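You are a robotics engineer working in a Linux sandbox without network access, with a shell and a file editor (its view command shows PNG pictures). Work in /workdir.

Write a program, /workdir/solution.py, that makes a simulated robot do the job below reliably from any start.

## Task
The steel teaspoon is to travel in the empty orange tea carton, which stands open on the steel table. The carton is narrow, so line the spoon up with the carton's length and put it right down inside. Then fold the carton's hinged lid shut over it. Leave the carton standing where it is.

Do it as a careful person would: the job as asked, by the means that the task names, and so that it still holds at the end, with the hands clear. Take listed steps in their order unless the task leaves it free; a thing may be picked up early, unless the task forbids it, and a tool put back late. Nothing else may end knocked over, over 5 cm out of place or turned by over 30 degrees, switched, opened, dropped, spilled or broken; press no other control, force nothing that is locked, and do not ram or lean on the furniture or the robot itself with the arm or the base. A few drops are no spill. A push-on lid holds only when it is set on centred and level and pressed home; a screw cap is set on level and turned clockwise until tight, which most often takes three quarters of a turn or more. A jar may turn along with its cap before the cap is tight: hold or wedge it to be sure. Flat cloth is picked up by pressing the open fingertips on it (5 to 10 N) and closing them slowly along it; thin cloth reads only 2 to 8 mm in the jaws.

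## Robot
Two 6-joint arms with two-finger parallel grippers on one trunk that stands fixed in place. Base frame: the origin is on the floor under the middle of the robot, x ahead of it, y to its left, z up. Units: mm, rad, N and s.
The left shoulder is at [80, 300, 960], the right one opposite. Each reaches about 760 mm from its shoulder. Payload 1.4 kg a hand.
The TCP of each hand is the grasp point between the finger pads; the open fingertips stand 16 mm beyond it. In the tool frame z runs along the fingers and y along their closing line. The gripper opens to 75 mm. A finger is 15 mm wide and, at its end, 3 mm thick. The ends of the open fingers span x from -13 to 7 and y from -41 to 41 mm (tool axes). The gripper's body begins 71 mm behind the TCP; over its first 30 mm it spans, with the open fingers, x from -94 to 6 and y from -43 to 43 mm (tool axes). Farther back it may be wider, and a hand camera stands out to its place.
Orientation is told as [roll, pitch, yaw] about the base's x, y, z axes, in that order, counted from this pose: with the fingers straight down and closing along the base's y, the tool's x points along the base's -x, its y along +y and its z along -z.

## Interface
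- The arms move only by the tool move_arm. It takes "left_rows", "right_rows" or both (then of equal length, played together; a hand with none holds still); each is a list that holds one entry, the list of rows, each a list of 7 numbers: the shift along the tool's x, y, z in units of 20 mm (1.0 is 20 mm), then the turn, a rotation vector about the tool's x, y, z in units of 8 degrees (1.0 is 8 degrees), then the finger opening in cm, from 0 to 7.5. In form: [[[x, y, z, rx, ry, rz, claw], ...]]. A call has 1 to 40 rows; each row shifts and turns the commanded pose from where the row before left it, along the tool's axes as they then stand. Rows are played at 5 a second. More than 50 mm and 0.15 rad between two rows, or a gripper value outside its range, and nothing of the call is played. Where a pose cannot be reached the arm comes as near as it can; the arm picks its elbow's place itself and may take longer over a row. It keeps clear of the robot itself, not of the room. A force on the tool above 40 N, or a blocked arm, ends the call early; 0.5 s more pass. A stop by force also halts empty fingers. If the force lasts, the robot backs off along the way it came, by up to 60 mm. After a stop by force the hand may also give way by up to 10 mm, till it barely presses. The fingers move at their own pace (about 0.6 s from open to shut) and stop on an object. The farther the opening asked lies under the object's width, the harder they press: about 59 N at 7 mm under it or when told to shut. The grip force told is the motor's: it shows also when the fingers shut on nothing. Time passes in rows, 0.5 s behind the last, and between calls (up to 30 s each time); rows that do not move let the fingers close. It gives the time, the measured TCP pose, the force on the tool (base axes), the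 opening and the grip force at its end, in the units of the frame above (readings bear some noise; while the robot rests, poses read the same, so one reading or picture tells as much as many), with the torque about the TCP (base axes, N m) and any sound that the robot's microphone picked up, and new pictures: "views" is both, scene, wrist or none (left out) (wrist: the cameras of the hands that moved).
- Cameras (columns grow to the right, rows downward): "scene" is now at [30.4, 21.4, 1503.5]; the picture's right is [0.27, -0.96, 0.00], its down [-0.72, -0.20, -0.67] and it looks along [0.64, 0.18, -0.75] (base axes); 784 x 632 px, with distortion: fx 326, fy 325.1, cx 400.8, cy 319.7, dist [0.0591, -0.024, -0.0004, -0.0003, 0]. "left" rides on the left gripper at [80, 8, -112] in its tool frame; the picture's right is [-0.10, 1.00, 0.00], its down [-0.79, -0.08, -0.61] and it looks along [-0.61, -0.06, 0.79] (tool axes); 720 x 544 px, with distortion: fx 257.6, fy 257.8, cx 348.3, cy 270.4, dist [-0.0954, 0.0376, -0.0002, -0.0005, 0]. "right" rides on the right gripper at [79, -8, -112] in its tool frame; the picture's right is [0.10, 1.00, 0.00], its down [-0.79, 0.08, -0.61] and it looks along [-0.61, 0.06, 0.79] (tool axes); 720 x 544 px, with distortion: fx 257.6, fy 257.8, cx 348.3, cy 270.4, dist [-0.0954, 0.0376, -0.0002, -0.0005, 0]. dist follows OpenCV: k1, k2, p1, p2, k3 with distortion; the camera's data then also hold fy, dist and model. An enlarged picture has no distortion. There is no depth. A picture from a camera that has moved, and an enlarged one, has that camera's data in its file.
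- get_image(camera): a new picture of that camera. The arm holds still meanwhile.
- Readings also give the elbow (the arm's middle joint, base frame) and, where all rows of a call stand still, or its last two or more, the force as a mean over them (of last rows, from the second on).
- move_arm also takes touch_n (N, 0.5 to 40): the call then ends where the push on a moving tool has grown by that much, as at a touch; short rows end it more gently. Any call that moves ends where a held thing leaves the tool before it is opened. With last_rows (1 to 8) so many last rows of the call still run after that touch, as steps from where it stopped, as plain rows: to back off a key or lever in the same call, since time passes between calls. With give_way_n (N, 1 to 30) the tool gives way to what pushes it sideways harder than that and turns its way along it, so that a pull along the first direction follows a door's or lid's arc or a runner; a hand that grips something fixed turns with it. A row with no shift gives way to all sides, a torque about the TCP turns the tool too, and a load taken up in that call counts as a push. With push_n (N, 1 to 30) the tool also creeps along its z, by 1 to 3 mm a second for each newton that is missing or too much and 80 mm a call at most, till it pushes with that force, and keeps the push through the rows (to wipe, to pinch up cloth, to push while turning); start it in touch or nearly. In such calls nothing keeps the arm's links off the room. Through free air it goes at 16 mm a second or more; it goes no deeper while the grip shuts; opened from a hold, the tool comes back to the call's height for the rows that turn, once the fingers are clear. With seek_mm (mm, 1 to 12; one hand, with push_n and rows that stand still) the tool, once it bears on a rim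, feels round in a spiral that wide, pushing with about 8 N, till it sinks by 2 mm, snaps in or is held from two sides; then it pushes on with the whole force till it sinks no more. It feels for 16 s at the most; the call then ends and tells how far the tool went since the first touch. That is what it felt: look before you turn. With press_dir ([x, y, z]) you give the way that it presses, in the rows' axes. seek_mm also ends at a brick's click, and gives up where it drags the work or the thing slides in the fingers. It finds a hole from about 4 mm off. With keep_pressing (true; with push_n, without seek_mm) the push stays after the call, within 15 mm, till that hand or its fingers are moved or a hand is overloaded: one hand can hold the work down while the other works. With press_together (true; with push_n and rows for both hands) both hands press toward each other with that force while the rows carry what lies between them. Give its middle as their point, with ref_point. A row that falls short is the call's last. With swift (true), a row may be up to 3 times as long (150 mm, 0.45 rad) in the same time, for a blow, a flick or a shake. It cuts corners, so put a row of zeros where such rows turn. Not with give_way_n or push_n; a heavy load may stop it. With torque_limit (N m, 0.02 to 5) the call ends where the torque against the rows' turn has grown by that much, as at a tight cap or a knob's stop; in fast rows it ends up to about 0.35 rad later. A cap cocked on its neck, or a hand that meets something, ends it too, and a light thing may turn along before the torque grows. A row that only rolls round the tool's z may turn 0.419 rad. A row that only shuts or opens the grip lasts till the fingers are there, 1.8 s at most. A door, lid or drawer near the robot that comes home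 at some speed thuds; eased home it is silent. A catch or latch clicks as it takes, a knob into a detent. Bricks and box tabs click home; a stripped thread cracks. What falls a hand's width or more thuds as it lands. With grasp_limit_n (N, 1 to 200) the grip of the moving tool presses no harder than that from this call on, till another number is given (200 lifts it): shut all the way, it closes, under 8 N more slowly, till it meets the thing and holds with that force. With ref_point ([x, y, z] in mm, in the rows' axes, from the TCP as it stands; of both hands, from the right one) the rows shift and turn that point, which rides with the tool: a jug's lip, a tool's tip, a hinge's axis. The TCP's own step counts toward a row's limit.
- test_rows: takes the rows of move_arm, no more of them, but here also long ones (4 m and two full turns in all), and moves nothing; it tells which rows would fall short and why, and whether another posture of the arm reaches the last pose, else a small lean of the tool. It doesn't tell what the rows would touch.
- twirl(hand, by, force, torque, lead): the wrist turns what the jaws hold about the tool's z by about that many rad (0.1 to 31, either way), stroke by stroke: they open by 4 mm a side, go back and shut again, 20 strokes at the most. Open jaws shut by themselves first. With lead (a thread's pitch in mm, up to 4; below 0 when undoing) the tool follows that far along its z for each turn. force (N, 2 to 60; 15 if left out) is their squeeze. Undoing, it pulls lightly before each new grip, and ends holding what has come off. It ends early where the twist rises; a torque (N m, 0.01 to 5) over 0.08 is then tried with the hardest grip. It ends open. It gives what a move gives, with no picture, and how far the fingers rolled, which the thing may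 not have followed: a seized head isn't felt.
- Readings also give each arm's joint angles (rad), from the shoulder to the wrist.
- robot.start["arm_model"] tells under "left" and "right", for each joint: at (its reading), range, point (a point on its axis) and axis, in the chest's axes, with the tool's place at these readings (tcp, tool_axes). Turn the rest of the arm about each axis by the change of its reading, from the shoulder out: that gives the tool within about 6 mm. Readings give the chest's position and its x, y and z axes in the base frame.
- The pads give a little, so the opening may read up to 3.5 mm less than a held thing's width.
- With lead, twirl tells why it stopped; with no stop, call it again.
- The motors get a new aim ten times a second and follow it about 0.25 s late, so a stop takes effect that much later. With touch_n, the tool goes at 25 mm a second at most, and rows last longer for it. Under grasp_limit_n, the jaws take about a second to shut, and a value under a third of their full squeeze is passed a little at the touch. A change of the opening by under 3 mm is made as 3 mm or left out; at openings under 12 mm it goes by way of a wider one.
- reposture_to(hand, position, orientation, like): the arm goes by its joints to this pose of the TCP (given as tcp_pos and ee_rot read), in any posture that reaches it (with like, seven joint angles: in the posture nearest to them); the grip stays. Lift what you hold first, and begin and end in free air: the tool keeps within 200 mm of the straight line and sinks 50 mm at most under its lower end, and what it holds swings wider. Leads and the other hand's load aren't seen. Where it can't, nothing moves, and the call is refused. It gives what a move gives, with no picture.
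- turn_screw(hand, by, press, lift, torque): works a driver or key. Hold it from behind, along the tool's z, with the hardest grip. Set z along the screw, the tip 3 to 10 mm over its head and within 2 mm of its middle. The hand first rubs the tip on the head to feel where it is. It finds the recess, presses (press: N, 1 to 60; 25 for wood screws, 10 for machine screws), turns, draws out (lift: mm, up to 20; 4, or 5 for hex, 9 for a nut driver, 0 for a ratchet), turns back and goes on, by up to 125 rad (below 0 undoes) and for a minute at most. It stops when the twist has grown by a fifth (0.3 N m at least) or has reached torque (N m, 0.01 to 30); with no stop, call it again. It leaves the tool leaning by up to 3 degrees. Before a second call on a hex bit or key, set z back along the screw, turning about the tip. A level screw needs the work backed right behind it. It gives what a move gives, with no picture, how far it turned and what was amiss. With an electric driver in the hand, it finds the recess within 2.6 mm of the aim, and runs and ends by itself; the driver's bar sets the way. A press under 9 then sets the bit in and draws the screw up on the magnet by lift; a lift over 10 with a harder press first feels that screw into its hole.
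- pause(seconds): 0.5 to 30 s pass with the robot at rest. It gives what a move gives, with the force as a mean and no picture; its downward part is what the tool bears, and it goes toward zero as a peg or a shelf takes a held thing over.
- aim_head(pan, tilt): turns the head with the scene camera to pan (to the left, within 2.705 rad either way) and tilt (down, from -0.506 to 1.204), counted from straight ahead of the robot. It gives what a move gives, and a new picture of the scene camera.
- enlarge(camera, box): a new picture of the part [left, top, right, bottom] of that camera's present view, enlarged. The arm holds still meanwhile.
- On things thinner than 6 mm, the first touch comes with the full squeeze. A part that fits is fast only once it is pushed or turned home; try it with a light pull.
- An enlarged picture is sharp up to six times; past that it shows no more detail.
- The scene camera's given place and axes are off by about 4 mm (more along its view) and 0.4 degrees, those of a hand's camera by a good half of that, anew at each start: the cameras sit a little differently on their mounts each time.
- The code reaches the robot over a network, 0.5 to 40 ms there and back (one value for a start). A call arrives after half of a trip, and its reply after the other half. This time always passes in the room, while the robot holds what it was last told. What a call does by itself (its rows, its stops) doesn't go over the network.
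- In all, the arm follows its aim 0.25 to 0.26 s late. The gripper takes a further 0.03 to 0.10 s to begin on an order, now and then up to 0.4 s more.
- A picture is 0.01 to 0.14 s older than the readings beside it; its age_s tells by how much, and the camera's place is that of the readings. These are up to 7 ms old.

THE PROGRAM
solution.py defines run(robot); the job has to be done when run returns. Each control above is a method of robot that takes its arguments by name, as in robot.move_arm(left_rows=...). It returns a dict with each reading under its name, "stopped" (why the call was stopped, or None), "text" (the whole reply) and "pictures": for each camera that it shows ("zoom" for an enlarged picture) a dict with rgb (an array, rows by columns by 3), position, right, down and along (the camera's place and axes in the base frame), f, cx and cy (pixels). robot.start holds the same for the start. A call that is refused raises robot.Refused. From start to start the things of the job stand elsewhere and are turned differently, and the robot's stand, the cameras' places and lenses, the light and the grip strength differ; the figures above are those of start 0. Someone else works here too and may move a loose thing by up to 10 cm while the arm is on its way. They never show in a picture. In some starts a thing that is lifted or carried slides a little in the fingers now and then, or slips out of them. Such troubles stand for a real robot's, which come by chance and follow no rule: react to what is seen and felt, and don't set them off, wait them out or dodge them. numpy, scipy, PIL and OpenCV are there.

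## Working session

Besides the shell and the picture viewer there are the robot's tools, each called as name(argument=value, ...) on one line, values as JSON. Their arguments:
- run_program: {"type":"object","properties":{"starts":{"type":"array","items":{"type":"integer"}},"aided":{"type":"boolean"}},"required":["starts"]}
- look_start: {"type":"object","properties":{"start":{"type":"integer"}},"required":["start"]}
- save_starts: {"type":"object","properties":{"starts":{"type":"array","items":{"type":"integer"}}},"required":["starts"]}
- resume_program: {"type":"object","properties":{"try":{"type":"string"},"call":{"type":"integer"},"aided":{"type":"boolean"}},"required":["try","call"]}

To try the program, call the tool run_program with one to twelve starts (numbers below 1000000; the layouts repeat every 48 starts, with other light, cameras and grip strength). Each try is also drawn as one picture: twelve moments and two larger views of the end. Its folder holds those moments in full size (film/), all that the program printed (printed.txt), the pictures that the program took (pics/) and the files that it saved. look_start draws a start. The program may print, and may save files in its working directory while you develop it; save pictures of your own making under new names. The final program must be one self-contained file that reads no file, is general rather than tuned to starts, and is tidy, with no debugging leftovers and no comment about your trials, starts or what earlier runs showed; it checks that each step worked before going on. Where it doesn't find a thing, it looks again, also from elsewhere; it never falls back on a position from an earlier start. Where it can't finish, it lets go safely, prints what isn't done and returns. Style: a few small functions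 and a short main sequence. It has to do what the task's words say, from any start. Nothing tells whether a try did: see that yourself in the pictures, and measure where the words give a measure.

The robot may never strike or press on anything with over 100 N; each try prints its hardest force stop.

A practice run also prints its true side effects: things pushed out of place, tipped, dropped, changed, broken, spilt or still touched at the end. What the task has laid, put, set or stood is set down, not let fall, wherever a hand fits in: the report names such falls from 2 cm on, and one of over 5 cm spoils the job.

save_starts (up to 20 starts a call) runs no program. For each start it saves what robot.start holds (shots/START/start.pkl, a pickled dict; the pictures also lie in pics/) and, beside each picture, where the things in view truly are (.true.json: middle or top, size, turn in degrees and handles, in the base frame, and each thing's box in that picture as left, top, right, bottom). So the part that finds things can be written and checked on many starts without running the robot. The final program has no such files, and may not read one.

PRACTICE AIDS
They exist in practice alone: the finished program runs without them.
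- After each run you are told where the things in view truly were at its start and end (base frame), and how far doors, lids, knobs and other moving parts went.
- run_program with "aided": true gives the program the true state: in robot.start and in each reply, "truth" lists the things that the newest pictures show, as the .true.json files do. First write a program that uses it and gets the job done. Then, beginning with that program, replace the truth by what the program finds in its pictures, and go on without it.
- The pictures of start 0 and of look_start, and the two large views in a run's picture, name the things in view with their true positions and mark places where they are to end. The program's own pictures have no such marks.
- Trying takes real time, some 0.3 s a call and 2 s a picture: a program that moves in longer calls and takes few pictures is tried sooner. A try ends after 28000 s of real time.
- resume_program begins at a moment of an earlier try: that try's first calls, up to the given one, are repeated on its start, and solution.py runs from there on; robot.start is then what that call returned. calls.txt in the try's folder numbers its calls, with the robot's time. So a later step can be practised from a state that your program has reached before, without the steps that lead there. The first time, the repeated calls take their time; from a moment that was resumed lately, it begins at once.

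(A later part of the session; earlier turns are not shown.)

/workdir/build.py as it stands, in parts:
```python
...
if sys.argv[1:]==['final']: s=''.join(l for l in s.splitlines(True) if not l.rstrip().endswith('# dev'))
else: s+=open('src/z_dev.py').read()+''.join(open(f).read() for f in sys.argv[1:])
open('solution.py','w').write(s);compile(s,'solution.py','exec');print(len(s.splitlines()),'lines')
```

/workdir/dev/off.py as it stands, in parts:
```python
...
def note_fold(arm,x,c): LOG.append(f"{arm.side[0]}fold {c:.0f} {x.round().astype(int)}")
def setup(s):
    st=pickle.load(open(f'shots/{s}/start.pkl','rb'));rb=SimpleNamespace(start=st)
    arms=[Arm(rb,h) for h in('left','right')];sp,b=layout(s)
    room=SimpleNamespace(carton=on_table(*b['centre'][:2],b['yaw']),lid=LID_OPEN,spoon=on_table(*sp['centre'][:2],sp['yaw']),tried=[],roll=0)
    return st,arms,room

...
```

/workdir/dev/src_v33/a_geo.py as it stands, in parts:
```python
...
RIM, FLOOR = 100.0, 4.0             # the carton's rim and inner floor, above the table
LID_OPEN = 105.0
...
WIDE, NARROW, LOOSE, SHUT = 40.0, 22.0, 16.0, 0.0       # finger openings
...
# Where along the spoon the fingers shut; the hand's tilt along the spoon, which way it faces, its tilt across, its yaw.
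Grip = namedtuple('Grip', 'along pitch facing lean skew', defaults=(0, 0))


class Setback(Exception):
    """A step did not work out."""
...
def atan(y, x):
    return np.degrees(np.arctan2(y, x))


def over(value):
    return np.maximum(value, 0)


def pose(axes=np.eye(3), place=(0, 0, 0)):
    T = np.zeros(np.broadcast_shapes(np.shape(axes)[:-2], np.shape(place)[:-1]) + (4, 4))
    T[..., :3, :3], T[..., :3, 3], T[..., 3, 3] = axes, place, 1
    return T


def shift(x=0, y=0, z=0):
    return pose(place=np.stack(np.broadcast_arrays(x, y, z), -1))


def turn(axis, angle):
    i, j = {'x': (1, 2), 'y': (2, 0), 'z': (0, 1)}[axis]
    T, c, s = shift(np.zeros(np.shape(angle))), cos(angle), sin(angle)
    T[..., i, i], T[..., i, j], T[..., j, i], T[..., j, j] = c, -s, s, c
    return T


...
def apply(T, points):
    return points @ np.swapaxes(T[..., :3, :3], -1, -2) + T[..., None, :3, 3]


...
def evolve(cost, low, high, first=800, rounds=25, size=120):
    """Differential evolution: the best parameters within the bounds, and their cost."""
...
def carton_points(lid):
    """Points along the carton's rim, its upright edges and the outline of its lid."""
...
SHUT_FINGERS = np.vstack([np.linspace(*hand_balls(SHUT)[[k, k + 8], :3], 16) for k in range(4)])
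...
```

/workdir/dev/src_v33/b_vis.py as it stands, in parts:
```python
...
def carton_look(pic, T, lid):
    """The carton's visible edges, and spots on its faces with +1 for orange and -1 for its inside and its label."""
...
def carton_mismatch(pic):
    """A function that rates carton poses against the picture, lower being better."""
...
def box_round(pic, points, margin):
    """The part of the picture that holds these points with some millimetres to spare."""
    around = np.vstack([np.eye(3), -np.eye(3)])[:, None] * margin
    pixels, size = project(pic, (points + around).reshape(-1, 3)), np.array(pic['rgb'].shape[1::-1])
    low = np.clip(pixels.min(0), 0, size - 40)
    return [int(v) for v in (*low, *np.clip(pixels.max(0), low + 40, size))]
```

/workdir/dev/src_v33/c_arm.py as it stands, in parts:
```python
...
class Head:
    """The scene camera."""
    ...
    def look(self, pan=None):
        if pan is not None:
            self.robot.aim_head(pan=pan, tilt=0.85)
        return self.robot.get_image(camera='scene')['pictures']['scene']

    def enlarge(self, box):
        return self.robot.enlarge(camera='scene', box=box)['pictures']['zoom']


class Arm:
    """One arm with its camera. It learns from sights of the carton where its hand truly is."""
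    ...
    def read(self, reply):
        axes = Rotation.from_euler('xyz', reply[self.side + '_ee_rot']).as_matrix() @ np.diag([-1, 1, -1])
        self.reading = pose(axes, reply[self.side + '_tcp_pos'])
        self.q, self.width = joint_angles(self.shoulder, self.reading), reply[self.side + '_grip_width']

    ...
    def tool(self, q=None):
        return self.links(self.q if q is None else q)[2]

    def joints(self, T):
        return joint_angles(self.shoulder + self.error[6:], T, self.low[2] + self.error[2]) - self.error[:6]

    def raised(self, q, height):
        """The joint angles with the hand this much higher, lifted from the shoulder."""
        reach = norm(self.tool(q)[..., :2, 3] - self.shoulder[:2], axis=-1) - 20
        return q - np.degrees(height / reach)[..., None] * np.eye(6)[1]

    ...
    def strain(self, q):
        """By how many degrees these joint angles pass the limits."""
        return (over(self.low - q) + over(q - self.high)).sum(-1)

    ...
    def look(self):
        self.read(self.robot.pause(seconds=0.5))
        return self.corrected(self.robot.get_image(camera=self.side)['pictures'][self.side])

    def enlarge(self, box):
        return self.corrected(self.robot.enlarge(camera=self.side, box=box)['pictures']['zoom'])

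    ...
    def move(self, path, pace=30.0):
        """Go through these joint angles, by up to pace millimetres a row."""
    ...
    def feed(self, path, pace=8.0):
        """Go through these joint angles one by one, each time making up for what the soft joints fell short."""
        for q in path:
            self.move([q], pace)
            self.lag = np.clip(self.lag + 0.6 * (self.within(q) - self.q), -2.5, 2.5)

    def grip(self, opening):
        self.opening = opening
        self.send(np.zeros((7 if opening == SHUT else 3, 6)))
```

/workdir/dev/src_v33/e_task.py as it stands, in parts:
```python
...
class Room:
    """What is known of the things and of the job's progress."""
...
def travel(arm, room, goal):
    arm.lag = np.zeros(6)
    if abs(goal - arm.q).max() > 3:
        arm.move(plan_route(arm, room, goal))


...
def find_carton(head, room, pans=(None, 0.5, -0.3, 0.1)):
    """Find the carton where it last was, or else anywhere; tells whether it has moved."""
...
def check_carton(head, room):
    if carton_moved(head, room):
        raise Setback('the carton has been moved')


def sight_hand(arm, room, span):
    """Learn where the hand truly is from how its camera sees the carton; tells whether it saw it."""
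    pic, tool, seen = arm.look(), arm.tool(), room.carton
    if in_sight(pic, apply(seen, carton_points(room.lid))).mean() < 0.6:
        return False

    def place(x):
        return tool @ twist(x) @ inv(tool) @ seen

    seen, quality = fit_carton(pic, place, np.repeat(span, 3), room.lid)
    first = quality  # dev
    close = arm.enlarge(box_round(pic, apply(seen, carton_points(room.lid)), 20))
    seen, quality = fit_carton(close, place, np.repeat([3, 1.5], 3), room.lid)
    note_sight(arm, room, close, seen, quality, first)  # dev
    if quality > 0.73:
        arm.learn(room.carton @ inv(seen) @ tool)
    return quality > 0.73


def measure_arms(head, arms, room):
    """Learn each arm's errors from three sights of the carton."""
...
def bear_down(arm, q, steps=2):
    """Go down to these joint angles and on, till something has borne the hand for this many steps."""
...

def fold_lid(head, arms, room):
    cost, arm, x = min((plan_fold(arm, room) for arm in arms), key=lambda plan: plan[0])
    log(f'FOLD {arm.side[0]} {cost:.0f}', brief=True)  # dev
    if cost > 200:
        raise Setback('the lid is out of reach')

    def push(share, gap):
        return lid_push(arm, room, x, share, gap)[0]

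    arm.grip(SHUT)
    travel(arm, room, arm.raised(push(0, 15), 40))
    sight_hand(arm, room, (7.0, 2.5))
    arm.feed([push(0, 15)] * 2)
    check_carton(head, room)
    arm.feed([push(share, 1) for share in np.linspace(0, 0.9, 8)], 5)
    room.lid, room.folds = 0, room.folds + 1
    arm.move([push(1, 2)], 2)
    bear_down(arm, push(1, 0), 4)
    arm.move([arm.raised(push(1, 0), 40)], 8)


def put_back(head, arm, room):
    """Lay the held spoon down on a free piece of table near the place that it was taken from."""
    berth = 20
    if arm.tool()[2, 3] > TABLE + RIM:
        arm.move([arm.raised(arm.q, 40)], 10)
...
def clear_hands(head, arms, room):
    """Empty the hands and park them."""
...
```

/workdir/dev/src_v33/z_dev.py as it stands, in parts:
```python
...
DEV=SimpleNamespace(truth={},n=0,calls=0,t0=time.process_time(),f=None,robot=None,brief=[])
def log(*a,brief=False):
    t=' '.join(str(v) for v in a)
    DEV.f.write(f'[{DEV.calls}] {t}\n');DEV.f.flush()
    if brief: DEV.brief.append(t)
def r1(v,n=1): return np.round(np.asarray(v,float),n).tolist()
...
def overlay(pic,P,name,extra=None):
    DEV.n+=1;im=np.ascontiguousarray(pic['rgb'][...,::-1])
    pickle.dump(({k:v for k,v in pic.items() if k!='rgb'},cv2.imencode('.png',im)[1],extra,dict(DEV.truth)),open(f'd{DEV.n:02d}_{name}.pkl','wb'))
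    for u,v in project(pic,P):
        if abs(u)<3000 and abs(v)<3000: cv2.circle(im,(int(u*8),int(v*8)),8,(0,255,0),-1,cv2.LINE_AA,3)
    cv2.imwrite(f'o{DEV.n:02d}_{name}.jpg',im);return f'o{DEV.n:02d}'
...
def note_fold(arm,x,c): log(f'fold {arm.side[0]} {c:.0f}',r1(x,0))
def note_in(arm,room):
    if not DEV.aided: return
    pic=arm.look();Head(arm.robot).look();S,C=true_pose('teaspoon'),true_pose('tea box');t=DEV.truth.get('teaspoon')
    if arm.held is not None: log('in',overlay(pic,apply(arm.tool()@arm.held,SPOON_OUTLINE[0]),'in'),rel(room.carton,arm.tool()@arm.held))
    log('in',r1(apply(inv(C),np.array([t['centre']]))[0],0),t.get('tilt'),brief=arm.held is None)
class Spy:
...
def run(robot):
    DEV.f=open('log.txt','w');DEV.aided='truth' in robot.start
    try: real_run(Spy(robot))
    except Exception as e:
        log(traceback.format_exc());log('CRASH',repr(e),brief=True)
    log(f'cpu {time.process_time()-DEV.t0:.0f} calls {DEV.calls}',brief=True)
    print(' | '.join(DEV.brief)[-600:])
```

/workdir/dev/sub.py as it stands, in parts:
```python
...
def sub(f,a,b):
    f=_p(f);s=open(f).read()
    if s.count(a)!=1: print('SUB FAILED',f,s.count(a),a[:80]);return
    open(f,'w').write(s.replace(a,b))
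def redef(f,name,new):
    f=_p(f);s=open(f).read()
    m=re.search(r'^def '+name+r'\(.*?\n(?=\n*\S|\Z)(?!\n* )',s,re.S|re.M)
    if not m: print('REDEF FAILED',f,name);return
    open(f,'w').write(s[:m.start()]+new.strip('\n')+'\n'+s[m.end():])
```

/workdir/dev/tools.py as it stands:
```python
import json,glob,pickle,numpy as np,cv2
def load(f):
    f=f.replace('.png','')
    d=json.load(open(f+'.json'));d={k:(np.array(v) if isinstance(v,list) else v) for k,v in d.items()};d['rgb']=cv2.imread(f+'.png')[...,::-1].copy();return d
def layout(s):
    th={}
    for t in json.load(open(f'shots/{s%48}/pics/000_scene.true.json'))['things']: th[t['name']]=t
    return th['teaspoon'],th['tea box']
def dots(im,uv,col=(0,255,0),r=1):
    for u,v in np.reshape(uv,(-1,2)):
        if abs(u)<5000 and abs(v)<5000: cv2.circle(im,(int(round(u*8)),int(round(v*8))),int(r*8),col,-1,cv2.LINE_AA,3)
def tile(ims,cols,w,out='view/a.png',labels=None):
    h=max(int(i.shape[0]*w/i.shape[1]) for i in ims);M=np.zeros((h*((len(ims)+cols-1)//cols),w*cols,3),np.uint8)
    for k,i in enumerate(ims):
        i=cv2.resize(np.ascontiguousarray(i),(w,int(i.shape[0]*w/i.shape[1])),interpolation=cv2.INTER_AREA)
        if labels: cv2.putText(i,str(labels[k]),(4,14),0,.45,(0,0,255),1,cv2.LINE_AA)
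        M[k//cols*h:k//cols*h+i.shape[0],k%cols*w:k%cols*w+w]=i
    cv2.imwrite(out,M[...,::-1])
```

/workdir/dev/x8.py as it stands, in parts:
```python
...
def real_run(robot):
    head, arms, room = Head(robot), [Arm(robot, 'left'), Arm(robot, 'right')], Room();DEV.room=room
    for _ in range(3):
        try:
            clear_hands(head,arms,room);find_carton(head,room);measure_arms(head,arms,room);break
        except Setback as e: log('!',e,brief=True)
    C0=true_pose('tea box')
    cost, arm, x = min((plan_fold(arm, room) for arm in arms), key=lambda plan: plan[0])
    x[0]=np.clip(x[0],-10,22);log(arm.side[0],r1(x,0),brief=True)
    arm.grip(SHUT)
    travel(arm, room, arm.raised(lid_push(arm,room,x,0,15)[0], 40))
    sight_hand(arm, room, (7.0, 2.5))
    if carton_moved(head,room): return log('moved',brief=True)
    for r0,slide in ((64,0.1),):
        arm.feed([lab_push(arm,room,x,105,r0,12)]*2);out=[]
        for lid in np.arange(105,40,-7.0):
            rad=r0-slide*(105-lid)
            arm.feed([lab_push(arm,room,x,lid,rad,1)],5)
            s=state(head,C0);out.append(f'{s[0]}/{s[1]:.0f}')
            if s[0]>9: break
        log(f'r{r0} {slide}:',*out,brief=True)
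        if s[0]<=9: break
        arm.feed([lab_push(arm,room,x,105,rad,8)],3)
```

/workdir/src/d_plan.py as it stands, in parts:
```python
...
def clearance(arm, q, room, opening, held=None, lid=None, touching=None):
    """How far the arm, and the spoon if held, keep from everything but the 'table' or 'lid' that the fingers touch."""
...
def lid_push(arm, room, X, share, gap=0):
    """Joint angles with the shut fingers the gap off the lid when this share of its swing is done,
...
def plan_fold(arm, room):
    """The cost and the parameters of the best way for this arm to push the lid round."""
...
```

```bash
cd /workdir && cp -r src dev/src_v42 && python - <<'EOF'
exec(open('dev/sub.py').read())
print(open('dev/sub.py').read())
redef('d_plan','lid_push','''def lid_push(arm, room, X, share, gap=0):
    """Joint angles with the shut fingers the gap off the lid when this share of its swing is done, how far the
    fingertips then reach past the lid's face, and the lid's angle."""
    down, side, roll = (X[..., 2:5] + share * X[..., 5:8]).T
    way, lid = room.carton[:3, 3] - arm.shoulder, min(room.lid + 20, LID_OPEN) * (1 - share)
    axes = turn('z', atan(way[1], way[0])) @ turn('y', down) @ turn('x', side) @ turn('z', roll)
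    face = room.carton @ shift(0, 29, RIM + 1) @ turn('x', -lid)
    spot = shift(X[..., 0], -44 - (X[..., 1] - 44) * min(lid / 90, 1))
    hand = spot @ pose((inv(face) @ axes)[..., :3, :3]) @ shift(-1, 0, -16)
    x, y, z = np.moveaxis(apply(hand, SHUT_FINGERS), -1, 0)
    past = (-z * (abs(x) < 77) * (-y < 59 + 11 * (abs(x - 6) < 38))).max(-1)
    return arm.joints(face @ shift(z=past + gap) @ hand), past, lid
''')
redef('d_plan','plan_fold','''def plan_fold(arm, room):
    """The cost and the parameters of the best way for this arm to push the lid round.
    The light carton tips unless the push begins far from the hinge, on the lid's tab if that can be reached."""
    def cost(X):
        start = arm.raised(lid_push(arm, room, X, 0, 15)[0], 40)
        total = (abs(X[:, 0] - 6) / 10 + 2 * (62 - X[:, 1]) + 10 * over(np.minimum(abs(X[:, 0] - 6) - 22, X[:, 1] - 52))
                 + norm(X[:, 5:], axis=1) / 10 + 20 * arm.strain(start) + over(15 - clearance(arm, start, room, SHUT)))
        for share in np.linspace(0, 1, 6):
            q, past, lid = lid_push(arm, room, X, share)
            free = clearance(arm, q, room, SHUT, lid=lid, touching='lid')
            flank = abs(arm.tool(q)[:, :3, 2] @ (room.carton @ turn('x', -lid))[:3, 2] + 1)
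            total += 20 * arm.strain(q) + 2 * over(15 - free) + over(past - 5) / 2 + 100 * over(flank - 1.85)
        return total

    x, least = evolve(cost, [-58, 44, 90, -70, -112, -45, -60, -60], [58, 62, 185, 70, 112, 45, 60, 60], 2500, 35)
    note_fold(arm, x, least)  # dev
    return least, arm, x
''')
EOF
cat > dev/t_fold.py <<'EOF'
exec(open('dev/off.py').read())
for s in range(48):
    st,arms,room=setup(s);c=room.carton;out=f"{s} {c[:2,3]} yaw {atan(c[1,0],c[0,0]):.0f}"
    c,arm,x=min((plan_fold(arm,room) for arm in arms),key=lambda p:p[0])
    print(out,f"{arm.side[0]} {c:.0f} {x.round().astype(int).tolist()} past",[int(lid_push(arm,room,x,sh)[1]) for sh in np.linspace(0,1,6)])
EOF
python dev/t_fold.py
```

```text
import re
def _p(f): return '/workdir/'+f if f.endswith('.py') else '/workdir/src/'+f+'.py'
def sub(f,a,b):
    f=_p(f);s=open(f).read()
    if s.count(a)!=1: print('SUB FAILED',f,s.count(a),a[:80]);return
    open(f,'w').write(s.replace(a,b))
def redef(f,name,new):
    f=_p(f);s=open(f).read()
    m=re.search(r'^def '+name+r'\(.*?\n(?=\n*\S|\Z)(?!\n* )',s,re.S|re.M)
    if not m: print('REDEF FAILED',f,name);return
    open(f,'w').write(s[:m.start()]+new.strip('\n')+'\n'+s[m.end():])

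0 [619.   1.] yaw 84 l 0 [6, 62, 119, -31, -12, 0, 0, 0] past [3, 2, 0, 2, 3, 4]
1 [668. 157.] yaw 45 l 0 [6, 62, 110, 21, -82, 0, 0, 0] past [2, 1, 1, 1, 2, 2]
2 [545. -66.] yaw -167 r 0 [6, 62, 133, -49, -50, 0, 0, 0] past [3, 2, 0, 2, 3, 4]
3 [631.  95.] yaw 42 l 0 [6, 62, 114, 12, -65, 0, 0, 0] past [1, 1, 1, 2, 3, 3]
4 [625.  86.] yaw 136 r 0 [6, 62, 114, -11, -47, 0, 0, 0] past [3, 1, 0, 2, 3, 4]
5 [534. 211.] yaw -128 r 1 [14, 62, 105, -27, -11, 2, -1, -1] past [4, 2, 3, 4, 5, 4]
6 [510. -16.] yaw 90 l 0 [6, 62, 136, 18, 83, 0, 0, 0] past [4, 4, 4, 3, 3, 3]
7 [436. 138.] yaw -108 r 2 [3, 62, 119, -33, -7, 2, 12, -6] past [3, 3, 4, 4, 4, 4]
8 [635. 134.] yaw 49 l 0 [6, 62, 122, -5, -66, 0, 0, 0] past [2, 2, 2, 2, 3, 3]
9 [593. 121.] yaw -124 l 23 [-1, 62, 130, -8, -78, 6, -32, 22] past [26, 14, 10, 4, 4, 4]
10 [538.  52.] yaw 59 r 0 [6, 62, 126, 0, -29, 0, 0, 0] past [3, 3, 4, 4, 3, 4]
11 [553. 116.] yaw 103 l 0 [6, 62, 135, -5, 22, 0, 0, 0] past [4, 3, 1, 1, 2, 3]
12 [494.  -1.] yaw 31 r 0 [6, 62, 120, 15, 6, 0, 0, 0] past [4, 2, 3, 4, 4, 4]
13 [587. 118.] yaw -91 l 17 [2, 62, 125, 37, 66, 10, -12, 4] past [17, 16, 10, 5, 4, 4]
14 [639. 249.] yaw -76 l 18 [6, 62, 119, 40, 61, 29, -23, 8] past [16, 16, 9, 3, 3, 3]
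15 [471. 168.] yaw -169 l 0 [6, 62, 145, -34, -21, 0, 0, 0] past [3, 3, 3, 3, 3, 4]
16 [490.  32.] yaw -172 r 0 [6, 62, 132, -1, 12, 0, 0, 0] past [4, 2, 2, 3, 3, 4]
17 [761.  46.] yaw 151 l 2 [25, 62, 103, -6, -2, 0, 3, -1] past [4, 2, 4, 5, 5, 4]
18 [416. 179.] yaw -55 l 1 [6, 62, 137, 40, 10, 9, -7, 5] past [4, 4, 4, 4, 3, 4]
19 [573. 195.] yaw -154 r 3 [2, 62, 106, -12, 9, 4, -1, -20] past [3, 2, 3, 4, 4, 4]
20 [531. -30.] yaw -7 l 0 [6, 62, 125, -11, -26, 0, 0, 0] past [4, 3, 4, 4, 4, 4]
21 [725.   6.] yaw 139 l 3 [13, 62, 116, -24, -107, 8, 2, 3] past [7, 4, 3, 3, 3, 2]
22 [573. 191.] yaw -57 l 5 [-13, 62, 119, 42, 21, 27, -9, 2] past [5, 5, 4, 4, 4, 3]
23 [581. 154.] yaw -143 r 1 [10, 62, 108, -8, 3, 5, 0, 1] past [4, 3, 4, 5, 5, 4]
24 [514.  42.] yaw 127 r 0 [6, 62, 127, -10, 80, 0, 0, 0] past [3, 2, 1, 1, 1, 2]
25 [650.  70.] yaw 150 r 0 [6, 62, 102, -18, -55, 0, 0, 0] past [2, 0, 1, 2, 4, 4]
26 [472.  83.] yaw -60 l 4 [15, 62, 141, 32, 24, 14, -13, 16] past [4, 2, 3, 3, 3, 2]
27 [560.  66.] yaw -152 r 1 [8, 62, 116, -2, 24, 1, 0, 0] past [5, 4, 5, 5, 4, 4]
28 [635.  66.] yaw -44 l 5 [-5, 62, 105, 30, -64, 26, -9, 21] past [5, 5, 4, 5, 4, 3]
29 [509. -86.] yaw -104 r 5 [4, 62, 148, -20, 112, 11, -7, 6] past [10, 5, 2, 2, 3, 2]
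30 [520.  41.] yaw 67 l 0 [6, 62, 109, -22, -11, 0, 0, 0] past [3, 1, 1, 3, 4, 4]
31 [555. 160.] yaw -128 r 2 [15, 62, 110, -18, -6, 6, 1, 2] past [4, 2, 4, 4, 4, 4]
32 [511.  86.] yaw -135 r 0 [6, 62, 108, -29, -2, 0, 0, 0] past [3, 2, 4, 4, 5, 5]
33 [581.  59.] yaw 14 l 0 [6, 62, 130, 13, -19, 0, 0, 0] past [3, 2, 2, 2, 3, 4]
34 [584. -26.] yaw 52 r 0 [6, 62, 123, 16, -64, 0, 0, 0] past [4, 4, 3, 3, 3, 3]
35 [433.  97.] yaw 173 r 0 [6, 62, 147, 16, 63, -1, 0, -1] past [4, 3, 3, 3, 2, 3]
36 [532. 120.] yaw -60 l 10 [-2, 62, 139, 0, -44, -9, 15, 1] past [14, 8, 5, 5, 4, 3]
37 [622.  86.] yaw -5 l 0 [6, 62, 117, 14, -15, 0, 0, 0] past [2, 3, 3, 4, 4, 4]
38 [477. 327.] yaw 132 l 0 [6, 62, 127, -45, -41, 0, 0, 0] past [3, 2, 0, 2, 3, 4]
39 [635.  43.] yaw -83 r 21 [27, 62, 98, -29, -38, 28, -11, -23] past [18, 13, 10, 7, 4, 4]
40 [496. 222.] yaw -165 r 1 [6, 62, 103, -42, -65, 2, 2, 0] past [2, 1, 0, 2, 3, 4]
41 [547. 143.] yaw 108 r 0 [6, 62, 112, -11, -2, 0, 0, 0] past [4, 2, 2, 3, 4, 4]
42 [709.  45.] yaw 86 r 0 [6, 62, 100, 31, 68, 0, 0, 0] past [1, 0, 1, 2, 3, 4]
43 [496.  11.] yaw -17 l 0 [6, 62, 125, 4, -5, 0, 0, 0] past [4, 2, 3, 4, 4, 4]
44 [555.  51.] yaw 177 r 0 [6, 62, 119, -47, -83, 0, 0, 1] past [2, 1, 0, 2, 3, 4]
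45 [610. 122.] yaw -94 l 34 [-12, 62, 115, -56, -64, 20, 30, -6] past [21, 24, 19, 11, 4, 4]
46 [651. 207.] yaw -112 l 27 [-13, 62, 121, -15, -68, 12, 5, -9] past [26, 21, 12, 6, 3, 3]
47 [644.  63.] yaw -97 r 25 [26, 62, 94, -15, -32, 25, -40, -48] past [18, 16, 10, 5, 3, 4]
```

```bash
cd /workdir && python - <<'EOF'
exec(open('dev/sub.py').read())
redef('d_plan','lid_push','''def lid_push(arm, room, X, share, gap=0):
    """The push when this share of the lid's swing is done: joint angles with the shut fingers the gap off the lid,
    the lid's angle, how far the fingertips reach past its face, and how far from the hinge the fingers touch it."""
    down, side, roll = (X[..., 2:5] + share * X[..., 5:8]).T
    way, lid = room.carton[:3, 3] - arm.shoulder, min(room.lid + 20, LID_OPEN) * (1 - share)
    axes = turn('z', atan(way[1], way[0])) @ turn('y', down) @ turn('x', side) @ turn('z', roll)
    face = room.carton @ shift(0, 29, RIM + 1) @ turn('x', -lid)
    spot = shift(X[..., 0], -44 - (X[..., 1] - 44) * min(lid / 90, 1))
    hand = spot @ pose((inv(face) @ axes)[..., :3, :3]) @ shift(-1, 0, -16)
    x, y, z = np.moveaxis(apply(hand, SHUT_FINGERS), -1, 0)
    depth = -z * (abs(x) < 77) * (-y < 59 + 11 * (abs(x - 6) < 38))
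    past = depth.max(-1)
    lever = (-y * (depth == past[..., None])).max(-1)
    return Push(arm.joints(face @ shift(z=past + gap) @ hand), lid, past, lever)
''')
redef('d_plan','plan_fold','''def plan_fold(arm, room):
    """The cost and the parameters of the best way for this arm to push the lid round.
    The light carton tips unless the push begins far from the hinge, on the lid's tab if that can be reached."""
    def cost(X):
        first = lid_push(arm, room, X, 0, 15)
        start, off_centre, radius = arm.raised(first.q, 40), abs(X[:, 0] - 6), X[:, 1]
        total = (2 * over(60 - first.lever) + 2 * over(first.past - 5 - over(first.lever - radius))
                 + 10 * over(np.minimum(off_centre - 22, radius - 52)) + off_centre / 10 + norm(X[:, 5:], axis=1) / 10
                 + 20 * arm.strain(start) + over(15 - clearance(arm, start, room, SHUT)))
        for share in np.linspace(0, 1, 6):
            q, lid, past, _ = lid_push(arm, room, X, share)
            free = clearance(arm, q, room, SHUT, lid=lid, touching='lid')
            flank = abs(arm.tool(q)[:, :3, 2] @ (room.carton @ turn('x', -lid))[:3, 2] + 1)
            total += 20 * arm.strain(q) + 2 * over(15 - free) + over(past - 5) / 2 + 100 * over(flank - 1.85)
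        return total

    x, least = evolve(cost, [-58, 40, 90, -70, -112, -45, -60, -60], [58, 61, 185, 70, 112, 45, 60, 60], 2500, 40)
    note_fold(arm, x, least)  # dev
    return least, arm, x
''')
sub('a_geo',"""defaults=(0, 0))
""","""defaults=(0, 0))
Push = namedtuple('Push', 'q lid past lever')
""")
EOF
cat > dev/t_fold.py <<'EOF'
exec(open('dev/off.py').read())
for s in range(48):
    st,arms,room=setup(s);c=room.carton;out=f"{s} {c[:2,3]} yaw {atan(c[1,0],c[0,0]):.0f}"
    c,arm,x=min((plan_fold(arm,room) for arm in arms),key=lambda p:p[0]);P=[lid_push(arm,room,x,sh) for sh in np.linspace(0,1,6)]
    print(out,f"{arm.side[0]} {c:.0f} {x.round().astype(int).tolist()[:5]} past",*[int(p.past) for p in P[:4]],'lever',*[int(p.lever) for p in P])
EOF
python dev/t_fold.py
```

```text
0 [619.   1.] yaw 84 l 0 [6, 58, 125, -14, -88] past 2 2 0 0 lever 60 60 57 49 44 41
1 [668. 157.] yaw 45 l 0 [6, 53, 119, -13, -18] past 4 2 2 3 lever 69 57 47 46 45 41
2 [545. -66.] yaw -167 r 0 [6, 61, 120, -39, -30] past 4 2 1 3 lever 68 63 50 47 45 43
3 [631.  95.] yaw 42 l 0 [6, 60, 118, 33, 20] past 3 1 0 2 lever 64 64 50 47 44 41
4 [625.  86.] yaw 136 r 0 [6, 60, 112, 0, 49] past 2 0 1 2 lever 63 63 54 47 44 42
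5 [534. 211.] yaw -128 r 1 [13, 61, 109, -17, -3] past 4 2 4 4 lever 69 55 52 50 48 41
6 [510. -16.] yaw 90 l 0 [6, 61, 133, -21, 71] past 2 1 1 0 lever 62 61 58 49 46 43
7 [436. 138.] yaw -108 r 0 [7, 58, 120, -34, 12] past 4 4 4 4 lever 68 54 53 51 45 43
8 [635. 134.] yaw 49 l 0 [6, 59, 116, 21, 10] past 3 1 0 2 lever 63 63 49 46 44 41
9 [593. 121.] yaw -124 r 3 [26, 56, 106, -20, 98] past 5 5 5 4 lever 66 54 53 52 51 13
10 [538.  52.] yaw 59 l 0 [6, 59, 120, 9, 32] past 3 2 0 1 lever 63 63 51 45 43 41
11 [553. 116.] yaw 103 r 0 [6, 58, 117, 15, 25] past 3 2 0 2 lever 62 61 58 45 43 41
12 [494.  -1.] yaw 31 r 0 [6, 54, 134, 20, -26] past 4 4 4 3 lever 68 52 51 50 44 44
13 [587. 118.] yaw -91 r 20 [57, 41, 92, -42, -11] past 17 8 7 5 lever 58 37 42 47 44 42
14 [639. 249.] yaw -76 l 27 [-34, 52, 122, 29, 46] past 22 18 11 6 lever 68 58 58 57 47 47
15 [471. 168.] yaw -169 l 0 [6, 57, 131, -38, -10] past 4 3 4 4 lever 69 53 51 50 48 42
16 [490.  32.] yaw -172 r 0 [6, 53, 123, -25, -8] past 4 2 1 2 lever 69 57 46 45 44 40
17 [761.  46.] yaw 151 l 2 [20, 61, 104, 5, 4] past 4 4 4 5 lever 69 60 52 50 48 41
18 [416. 179.] yaw -55 l 1 [6, 55, 142, 36, -77] past 5 5 4 3 lever 68 54 53 53 51 40
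19 [573. 195.] yaw -154 l 2 [6, 57, 115, -47, 16] past 5 5 5 4 lever 64 54 53 52 46 45
20 [531. -30.] yaw -7 l 0 [6, 58, 117, 26, 1] past 3 2 2 3 lever 62 62 50 48 46 41
21 [725.   6.] yaw 139 r 1 [8, 57, 97, -24, -86] past 1 0 1 2 lever 60 58 50 48 46 15
22 [573. 191.] yaw -57 l 8 [-24, 52, 144, 21, -112] past 10 6 3 2 lever 60 63 53 52 44 43
23 [581. 154.] yaw -143 r 1 [13, 53, 110, -14, 11] past 3 3 4 4 lever 69 49 48 48 47 42
24 [514.  42.] yaw 127 l 0 [6, 59, 132, -18, 6] past 4 2 2 2 lever 67 62 52 49 47 41
25 [650.  70.] yaw 150 r 0 [6, 60, 109, 1, 5] past 3 1 2 3 lever 63 63 50 48 46 41
26 [472.  83.] yaw -60 l 1 [6, 61, 135, 39, 0] past 4 4 4 4 lever 69 57 55 53 46 44
27 [560.  66.] yaw -152 r 0 [6, 60, 120, -20, 6] past 3 2 3 4 lever 69 55 53 50 48 41
28 [635.  66.] yaw -44 l 5 [-18, 52, 115, 32, 1] past 4 3 4 5 lever 68 47 47 47 47 42
29 [509. -86.] yaw -104 r 4 [22, 59, 134, -38, -43] past 8 5 3 4 lever 68 64 51 48 46 45
30 [520.  41.] yaw 67 l 0 [6, 60, 127, -12, -39] past 4 2 0 1 lever 68 63 60 45 43 40
31 [555. 160.] yaw -128 r 4 [25, 52, 104, -18, 7] past 4 4 4 5 lever 67 55 47 47 47 42
32 [511.  86.] yaw -135 r 1 [6, 56, 118, -20, 8] past 3 3 4 4 lever 68 52 51 50 44 43
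33 [581.  59.] yaw 14 l 0 [6, 60, 133, 14, -86] past 4 3 2 2 lever 61 61 59 52 49 39
34 [584. -26.] yaw 52 r 0 [6, 56, 119, 5, -8] past 4 2 3 4 lever 67 51 49 48 47 41
35 [433.  97.] yaw 173 r 0 [6, 57, 125, -25, 27] past 3 2 0 1 lever 61 61 51 45 43 41
36 [532. 120.] yaw -60 l 2 [7, 59, 133, 39, 31] past 6 2 3 4 lever 69 62 51 49 47 41
37 [622.  86.] yaw -5 l 0 [6, 58, 116, 15, -4] past 4 2 3 4 lever 69 53 50 49 47 41
38 [477. 327.] yaw 132 l 0 [6, 59, 139, -21, 56] past 2 1 1 0 lever 61 59 56 48 45 42
39 [635.  43.] yaw -83 l 25 [-58, 51, 108, 39, 39] past 12 10 9 4 lever 58 51 55 58 49 48
40 [496. 222.] yaw -165 l 0 [6, 61, 132, -37, -13] past 3 3 4 4 lever 69 56 53 51 49 41
41 [547. 143.] yaw 108 l 0 [6, 49, 130, -31, 1] past 4 2 0 1 lever 68 53 53 41 40 40
42 [709.  45.] yaw 86 l 0 [6, 60, 108, 4, 52] past 1 1 2 3 lever 65 58 55 47 45 43
43 [496.  11.] yaw -17 l 0 [6, 60, 124, 38, 37] past 4 3 1 2 lever 67 63 60 47 44 42
44 [555.  51.] yaw 177 r 0 [6, 55, 121, -25, -62] past 4 2 1 1 lever 67 56 54 43 42 40
45 [610. 122.] yaw -94 r 30 [58, 46, 105, -23, -28] past 18 14 14 10 lever 58 46 53 58 45 43
46 [651. 207.] yaw -112 r 46 [47, 53, 90, -5, -31] past 13 14 13 11 lever 58 46 50 52 53 44
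47 [644.  63.] yaw -97 r 17 [56, 52, 90, -41, -21] past 11 6 5 3 lever 58 58 46 46 42 41
```

```bash
cd /workdir && python - <<'EOF'
exec(open('dev/sub.py').read())
sub('d_plan',"""    lever = (-y * (depth == past[..., None])).max(-1)
""","""    lever = np.where(depth > past[..., None] - 3, -y, 70).min(-1)
""")
redef('d_plan','plan_fold','''def plan_fold(arm, room):
    """The cost and the parameters of the best way for this arm to push the lid round.
    The light carton tips unless the push begins far from the hinge, on the lid's tab if that can be reached."""
    def cost(X):
        start, off_centre = arm.raised(lid_push(arm, room, X, 0, 15).q, 40), abs(X[:, 0] - 6)
        total = (off_centre / 10 + 10 * over(np.minimum(off_centre - 22, X[:, 1] - 52)) + norm(X[:, 5:], axis=1) / 10
                 + 20 * arm.strain(start) + over(15 - clearance(arm, start, room, SHUT)))
        for share in np.linspace(0, 1, 6):
            q, lid, past, lever = lid_push(arm, room, X, share)
            free = clearance(arm, q, room, SHUT, lid=lid, touching='lid')
            flank = abs(arm.tool(q)[:, :3, 2] @ (room.carton @ turn('x', -lid))[:3, 2] + 1)
            total += (20 * arm.strain(q) + 2 * over(15 - free) + 100 * over(flank - 1.85) + over(past - 5) / 2
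                      + over(past - 5 - over(lever - X[:, 1])) + (lid > 70) * over(62 - lever))
        return total

    x, least = evolve(cost, [-58, 40, 90, -70, -112, -45, -60, -60], [58, 61, 185, 70, 112, 45, 60, 60], 2500, 40)
    note_fold(arm, x, least)  # dev
    return least, arm, x
''')
EOF
python dev/t_fold.py
```

```text
0 [619.   1.] yaw 84 l 0 [6, 61, 121, -17, -43] past 3 2 0 1 lever 62 62 49 45 40 35
1 [668. 157.] yaw 45 l 0 [6, 61, 124, 19, 36] past 4 2 0 1 lever 63 62 50 45 41 36
2 [545. -66.] yaw -167 r 0 [6, 59, 130, -33, -21] past 5 3 1 2 lever 62 62 49 45 41 37
3 [631.  95.] yaw 42 l 0 [6, 60, 118, 4, 11] past 4 2 1 2 lever 63 63 50 46 42 37
4 [625.  86.] yaw 136 l 0 [6, 61, 124, -40, -61] past 3 2 1 1 lever 62 62 50 45 41 34
5 [534. 211.] yaw -128 r 8 [22, 56, 103, -29, -31] past 9 3 2 4 lever 63 59 47 45 41 38
6 [510. -16.] yaw 90 r 0 [6, 60, 123, 22, 30] past 3 2 0 1 lever 62 62 49 45 41 36
7 [436. 138.] yaw -108 r 2 [12, 60, 118, -34, -32] past 7 4 2 4 lever 64 63 50 48 42 38
8 [635. 134.] yaw 49 l 0 [5, 61, 127, 26, 51] past 3 2 0 1 lever 62 62 50 45 40 35
9 [593. 121.] yaw -124 r 6 [23, 59, 91, -44, -30] past 8 4 2 3 lever 62 61 48 45 43 39
10 [538.  52.] yaw 59 l 0 [6, 61, 126, -14, -26] past 4 2 0 1 lever 64 63 50 45 42 37
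11 [553. 116.] yaw 103 l 0 [6, 60, 133, -28, -25] past 4 2 0 1 lever 62 62 49 45 42 37
12 [494.  -1.] yaw 31 l 0 [6, 60, 124, 3, 21] past 4 3 1 1 lever 62 62 50 46 41 37
13 [587. 118.] yaw -91 l 36 [1, 55, 122, 32, 53] past 23 19 12 4 lever 68 62 63 47 47 41
14 [639. 249.] yaw -76 l 42 [-16, 58, 130, 11, -112] past 28 16 8 2 lever 65 67 61 49 46 39
15 [471. 168.] yaw -169 r 0 [6, 61, 116, -13, -17] past 4 3 1 3 lever 63 64 50 46 43 37
16 [490.  32.] yaw -172 r 0 [6, 60, 120, -33, -21] past 4 2 1 2 lever 63 63 49 46 42 35
17 [761.  46.] yaw 151 l 5 [22, 59, 106, -6, -18] past 8 4 2 4 lever 63 61 49 47 42 38
18 [416. 179.] yaw -55 l 1 [6, 61, 142, 43, 52] past 6 3 2 3 lever 63 63 52 49 42 39
19 [573. 195.] yaw -154 l 2 [7, 59, 128, -45, -44] past 8 4 2 3 lever 64 62 50 48 42 38
20 [531. -30.] yaw -7 l 0 [6, 60, 121, 30, 36] past 4 3 1 2 lever 62 62 49 46 42 37
21 [725.   6.] yaw 139 r 6 [6, 61, 102, 9, -34] past 3 2 1 2 lever 62 61 49 44 39 13
22 [573. 191.] yaw -57 l 7 [-11, 60, 136, 26, 48] past 9 7 3 4 lever 64 62 52 50 44 41
23 [581. 154.] yaw -143 r 3 [22, 60, 106, -41, -36] past 4 3 1 3 lever 62 62 49 46 42 37
24 [514.  42.] yaw 127 l 0 [6, 60, 122, -36, -31] past 4 2 1 2 lever 63 63 50 46 42 37
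25 [650.  70.] yaw 150 r 1 [3, 60, 113, -9, -33] past 3 2 1 2 lever 62 62 49 45 41 35
26 [472.  83.] yaw -60 l 2 [6, 61, 131, 51, 47] past 6 3 2 3 lever 63 64 51 48 42 38
27 [560.  66.] yaw -152 r 2 [6, 61, 104, -37, -38] past 4 3 2 2 lever 62 62 50 45 41 37
28 [635.  66.] yaw -44 l 4 [-10, 59, 119, 25, 29] past 8 4 2 4 lever 63 62 50 48 42 39
29 [509. -86.] yaw -104 r 5 [1, 60, 133, -38, -52] past 9 6 2 3 lever 64 62 51 48 46 39
30 [520.  41.] yaw 67 l 0 [6, 60, 119, 16, -5] past 4 2 1 2 lever 62 62 49 46 42 37
31 [555. 160.] yaw -128 r 3 [8, 60, 105, -38, -29] past 6 3 2 3 lever 62 63 50 47 42 38
32 [511.  86.] yaw -135 r 3 [7, 61, 113, -27, -26] past 6 3 2 3 lever 63 64 51 49 42 39
33 [581.  59.] yaw 14 l 1 [6, 60, 121, 31, 43] past 3 2 0 2 lever 62 62 49 45 41 35
34 [584. -26.] yaw 52 l 0 [6, 59, 117, 0, -9] past 3 2 0 1 lever 62 62 49 45 40 36
35 [433.  97.] yaw 173 r 0 [6, 61, 120, -9, -29] past 4 3 1 2 lever 63 63 50 46 41 37
36 [532. 120.] yaw -60 l 3 [11, 61, 137, 26, 49] past 9 5 2 3 lever 66 62 52 49 46 39
37 [622.  86.] yaw -5 l 0 [6, 61, 124, 37, 43] past 4 3 1 2 lever 63 63 50 46 42 36
38 [477. 327.] yaw 132 l 0 [6, 61, 134, -50, 2] past 3 2 1 1 lever 62 62 50 45 41 34
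39 [635.  43.] yaw -83 l 38 [-58, 40, 108, 39, 31] past 22 11 6 3 lever 57 54 38 38 40 42
40 [496. 222.] yaw -165 l 2 [6, 61, 136, -34, -41] past 7 4 2 3 lever 63 63 52 49 42 39
41 [547. 143.] yaw 108 r 0 [6, 59, 115, -1, 4] past 4 2 1 2 lever 62 62 49 45 41 35
42 [709.  45.] yaw 86 l 3 [27, 59, 114, -10, -16] past 3 1 0 2 lever 62 62 48 45 41 34
43 [496.  11.] yaw -17 l 1 [9, 60, 138, 22, 18] past 6 3 1 2 lever 62 63 52 46 41 37
44 [555.  51.] yaw 177 r 0 [6, 60, 122, -32, -34] past 3 2 0 2 lever 63 63 50 46 41 37
45 [610. 122.] yaw -94 r 30 [58, 51, 102, -32, -38] past 15 9 5 4 lever 57 56 44 42 41 41
46 [651. 207.] yaw -112 r 35 [58, 52, 94, -7, -30] past 15 9 7 4 lever 57 56 54 44 40 38
47 [644.  63.] yaw -97 r 33 [54, 52, 93, -39, -30] past 12 9 7 5 lever 57 57 45 43 40 39
```

```bash
cd /workdir && python - <<'EOF'
exec(open('dev/sub.py').read())
redef('e_task','fold_lid','''def fold_lid(head, arms, room):
    """Push the lid round with the shut fingers and press it home; back off if the carton tips instead."""
    cost, arm, x = min((plan_fold(arm, room) for arm in arms), key=lambda plan: plan[0])
    log(f'FOLD {arm.side[0]} {cost:.0f}', brief=True)  # dev
    if cost > 200:
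        raise Setback('the lid is out of reach')
    start, end = lid_push(arm, room, x, 0, 15), lid_push(arm, room, x, 1)
    arm.grip(SHUT)
    travel(arm, room, arm.raised(start.q, 40))
    sight_hand(arm, room, (7.0, 2.5))
    way = [lid_push(arm, room, x, 0, 15)] * 2
    arm.feed([push.q for push in way])
    check_carton(head, room)
    for k, share in enumerate(0.9 * np.linspace(0, 1, 13)**1.3):
        way.append(lid_push(arm, room, x, share, 1))
        arm.feed([way[-1].q], 4)
        if k in (4, 6, 8) and carton_tips(head, room, way[-1].lid):
            arm.feed([push.q for push in way[::-2]], 4)
            raise Setback('the carton tips')
    shut = lid_push(arm, room, x, 1).q
    room.lid, room.folds = 0, room.folds + 1
    arm.move([arm.raised(shut, 2)], 2)
    bear_down(arm, shut, 4)
    arm.move([arm.raised(shut, 40)], 8)
''')
sub('e_task',"""    start, end = lid_push(arm, room, x, 0, 15), lid_push(arm, room, x, 1)
    arm.grip(SHUT)
    travel(arm, room, arm.raised(start.q, 40))
""","""    arm.grip(SHUT)
    travel(arm, room, arm.raised(lid_push(arm, room, x, 0, 15).q, 40))
""")
sub('e_task',"""def sight_hand(""",'''def carton_tips(head, room, lid):
    """Tells whether the carton leans over its front edge when its lid has been pushed to this angle."""
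    close = head.enlarge(box_round(room.picture, apply(room.carton, carton_points(LID_OPEN)), 35))
    mismatch, tilts, fits = carton_mismatch(close), np.arange(0, 19, 1.5), []
    for tilt in tilts:
        T = room.carton @ shift(y=-29) @ turn('x', tilt) @ shift(y=29)
        fits.append(mismatch(T, *carton_look(close, T, min(lid + 2.7 * tilt, LID_OPEN))))
    note_tilt(close, room, lid, tilts, fits)  # dev
    return min(fits[4:]) < min(fits[:3]) - 0.1


def sight_hand(''')
s=open('src/z_dev.py').read()
s=s.replace("def note_in(","""def note_tilt(pic,room,lid,tilts,fits):
    a=tilts[np.argmin(fits)];T=room.carton@shift(y=-29)@turn('x',a)@shift(y=29)
    if DEV.aided: Head(DEV.robot).look()
    t=DEV.truth.get('tea box',{}).get('tilt'),DEV.truth.get('tea box lid',{}).get('now')
    log('tilt',overlay(pic,apply(T,carton_look(pic,T,min(lid+2.7*a,105))[0]),'tilt',dict(T=room.carton,lid=lid)),f'lid {lid:.0f}',t,r1(fits,2))
    log(f'T{t[0]}:{min(fits[:3])-min(fits[4:]):.2f}',brief=True)
def note_in(""").replace("DEV.f=open('log.txt','w');","DEV.robot=Spy(robot);DEV.f=open('log.txt','w');")
open('src/z_dev.py','w').write(s)
EOF
cat > dev/x10.py <<'EOF'

def real_run(robot):
    head, arms, room = Head(robot), [Arm(robot, 'left'), Arm(robot, 'right')], Room();DEV.room=room
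    for _ in range(5):
        try:
            clear_hands(head,arms,room);find_carton(head,room);log('L',room.lid,DEV.truth['tea box lid']['now'],brief=True)
            if room.lid<1+room.folds*1.2: break
            if not room.measured: measure_arms(head,arms,room)
            fold_lid(head,arms,room)
        except Setback as e: log('!',str(e)[4:20],brief=True)
    clear_hands(head,arms,room)
EOF
python build.py dev/x10.py
```

```text
1422 lines
```

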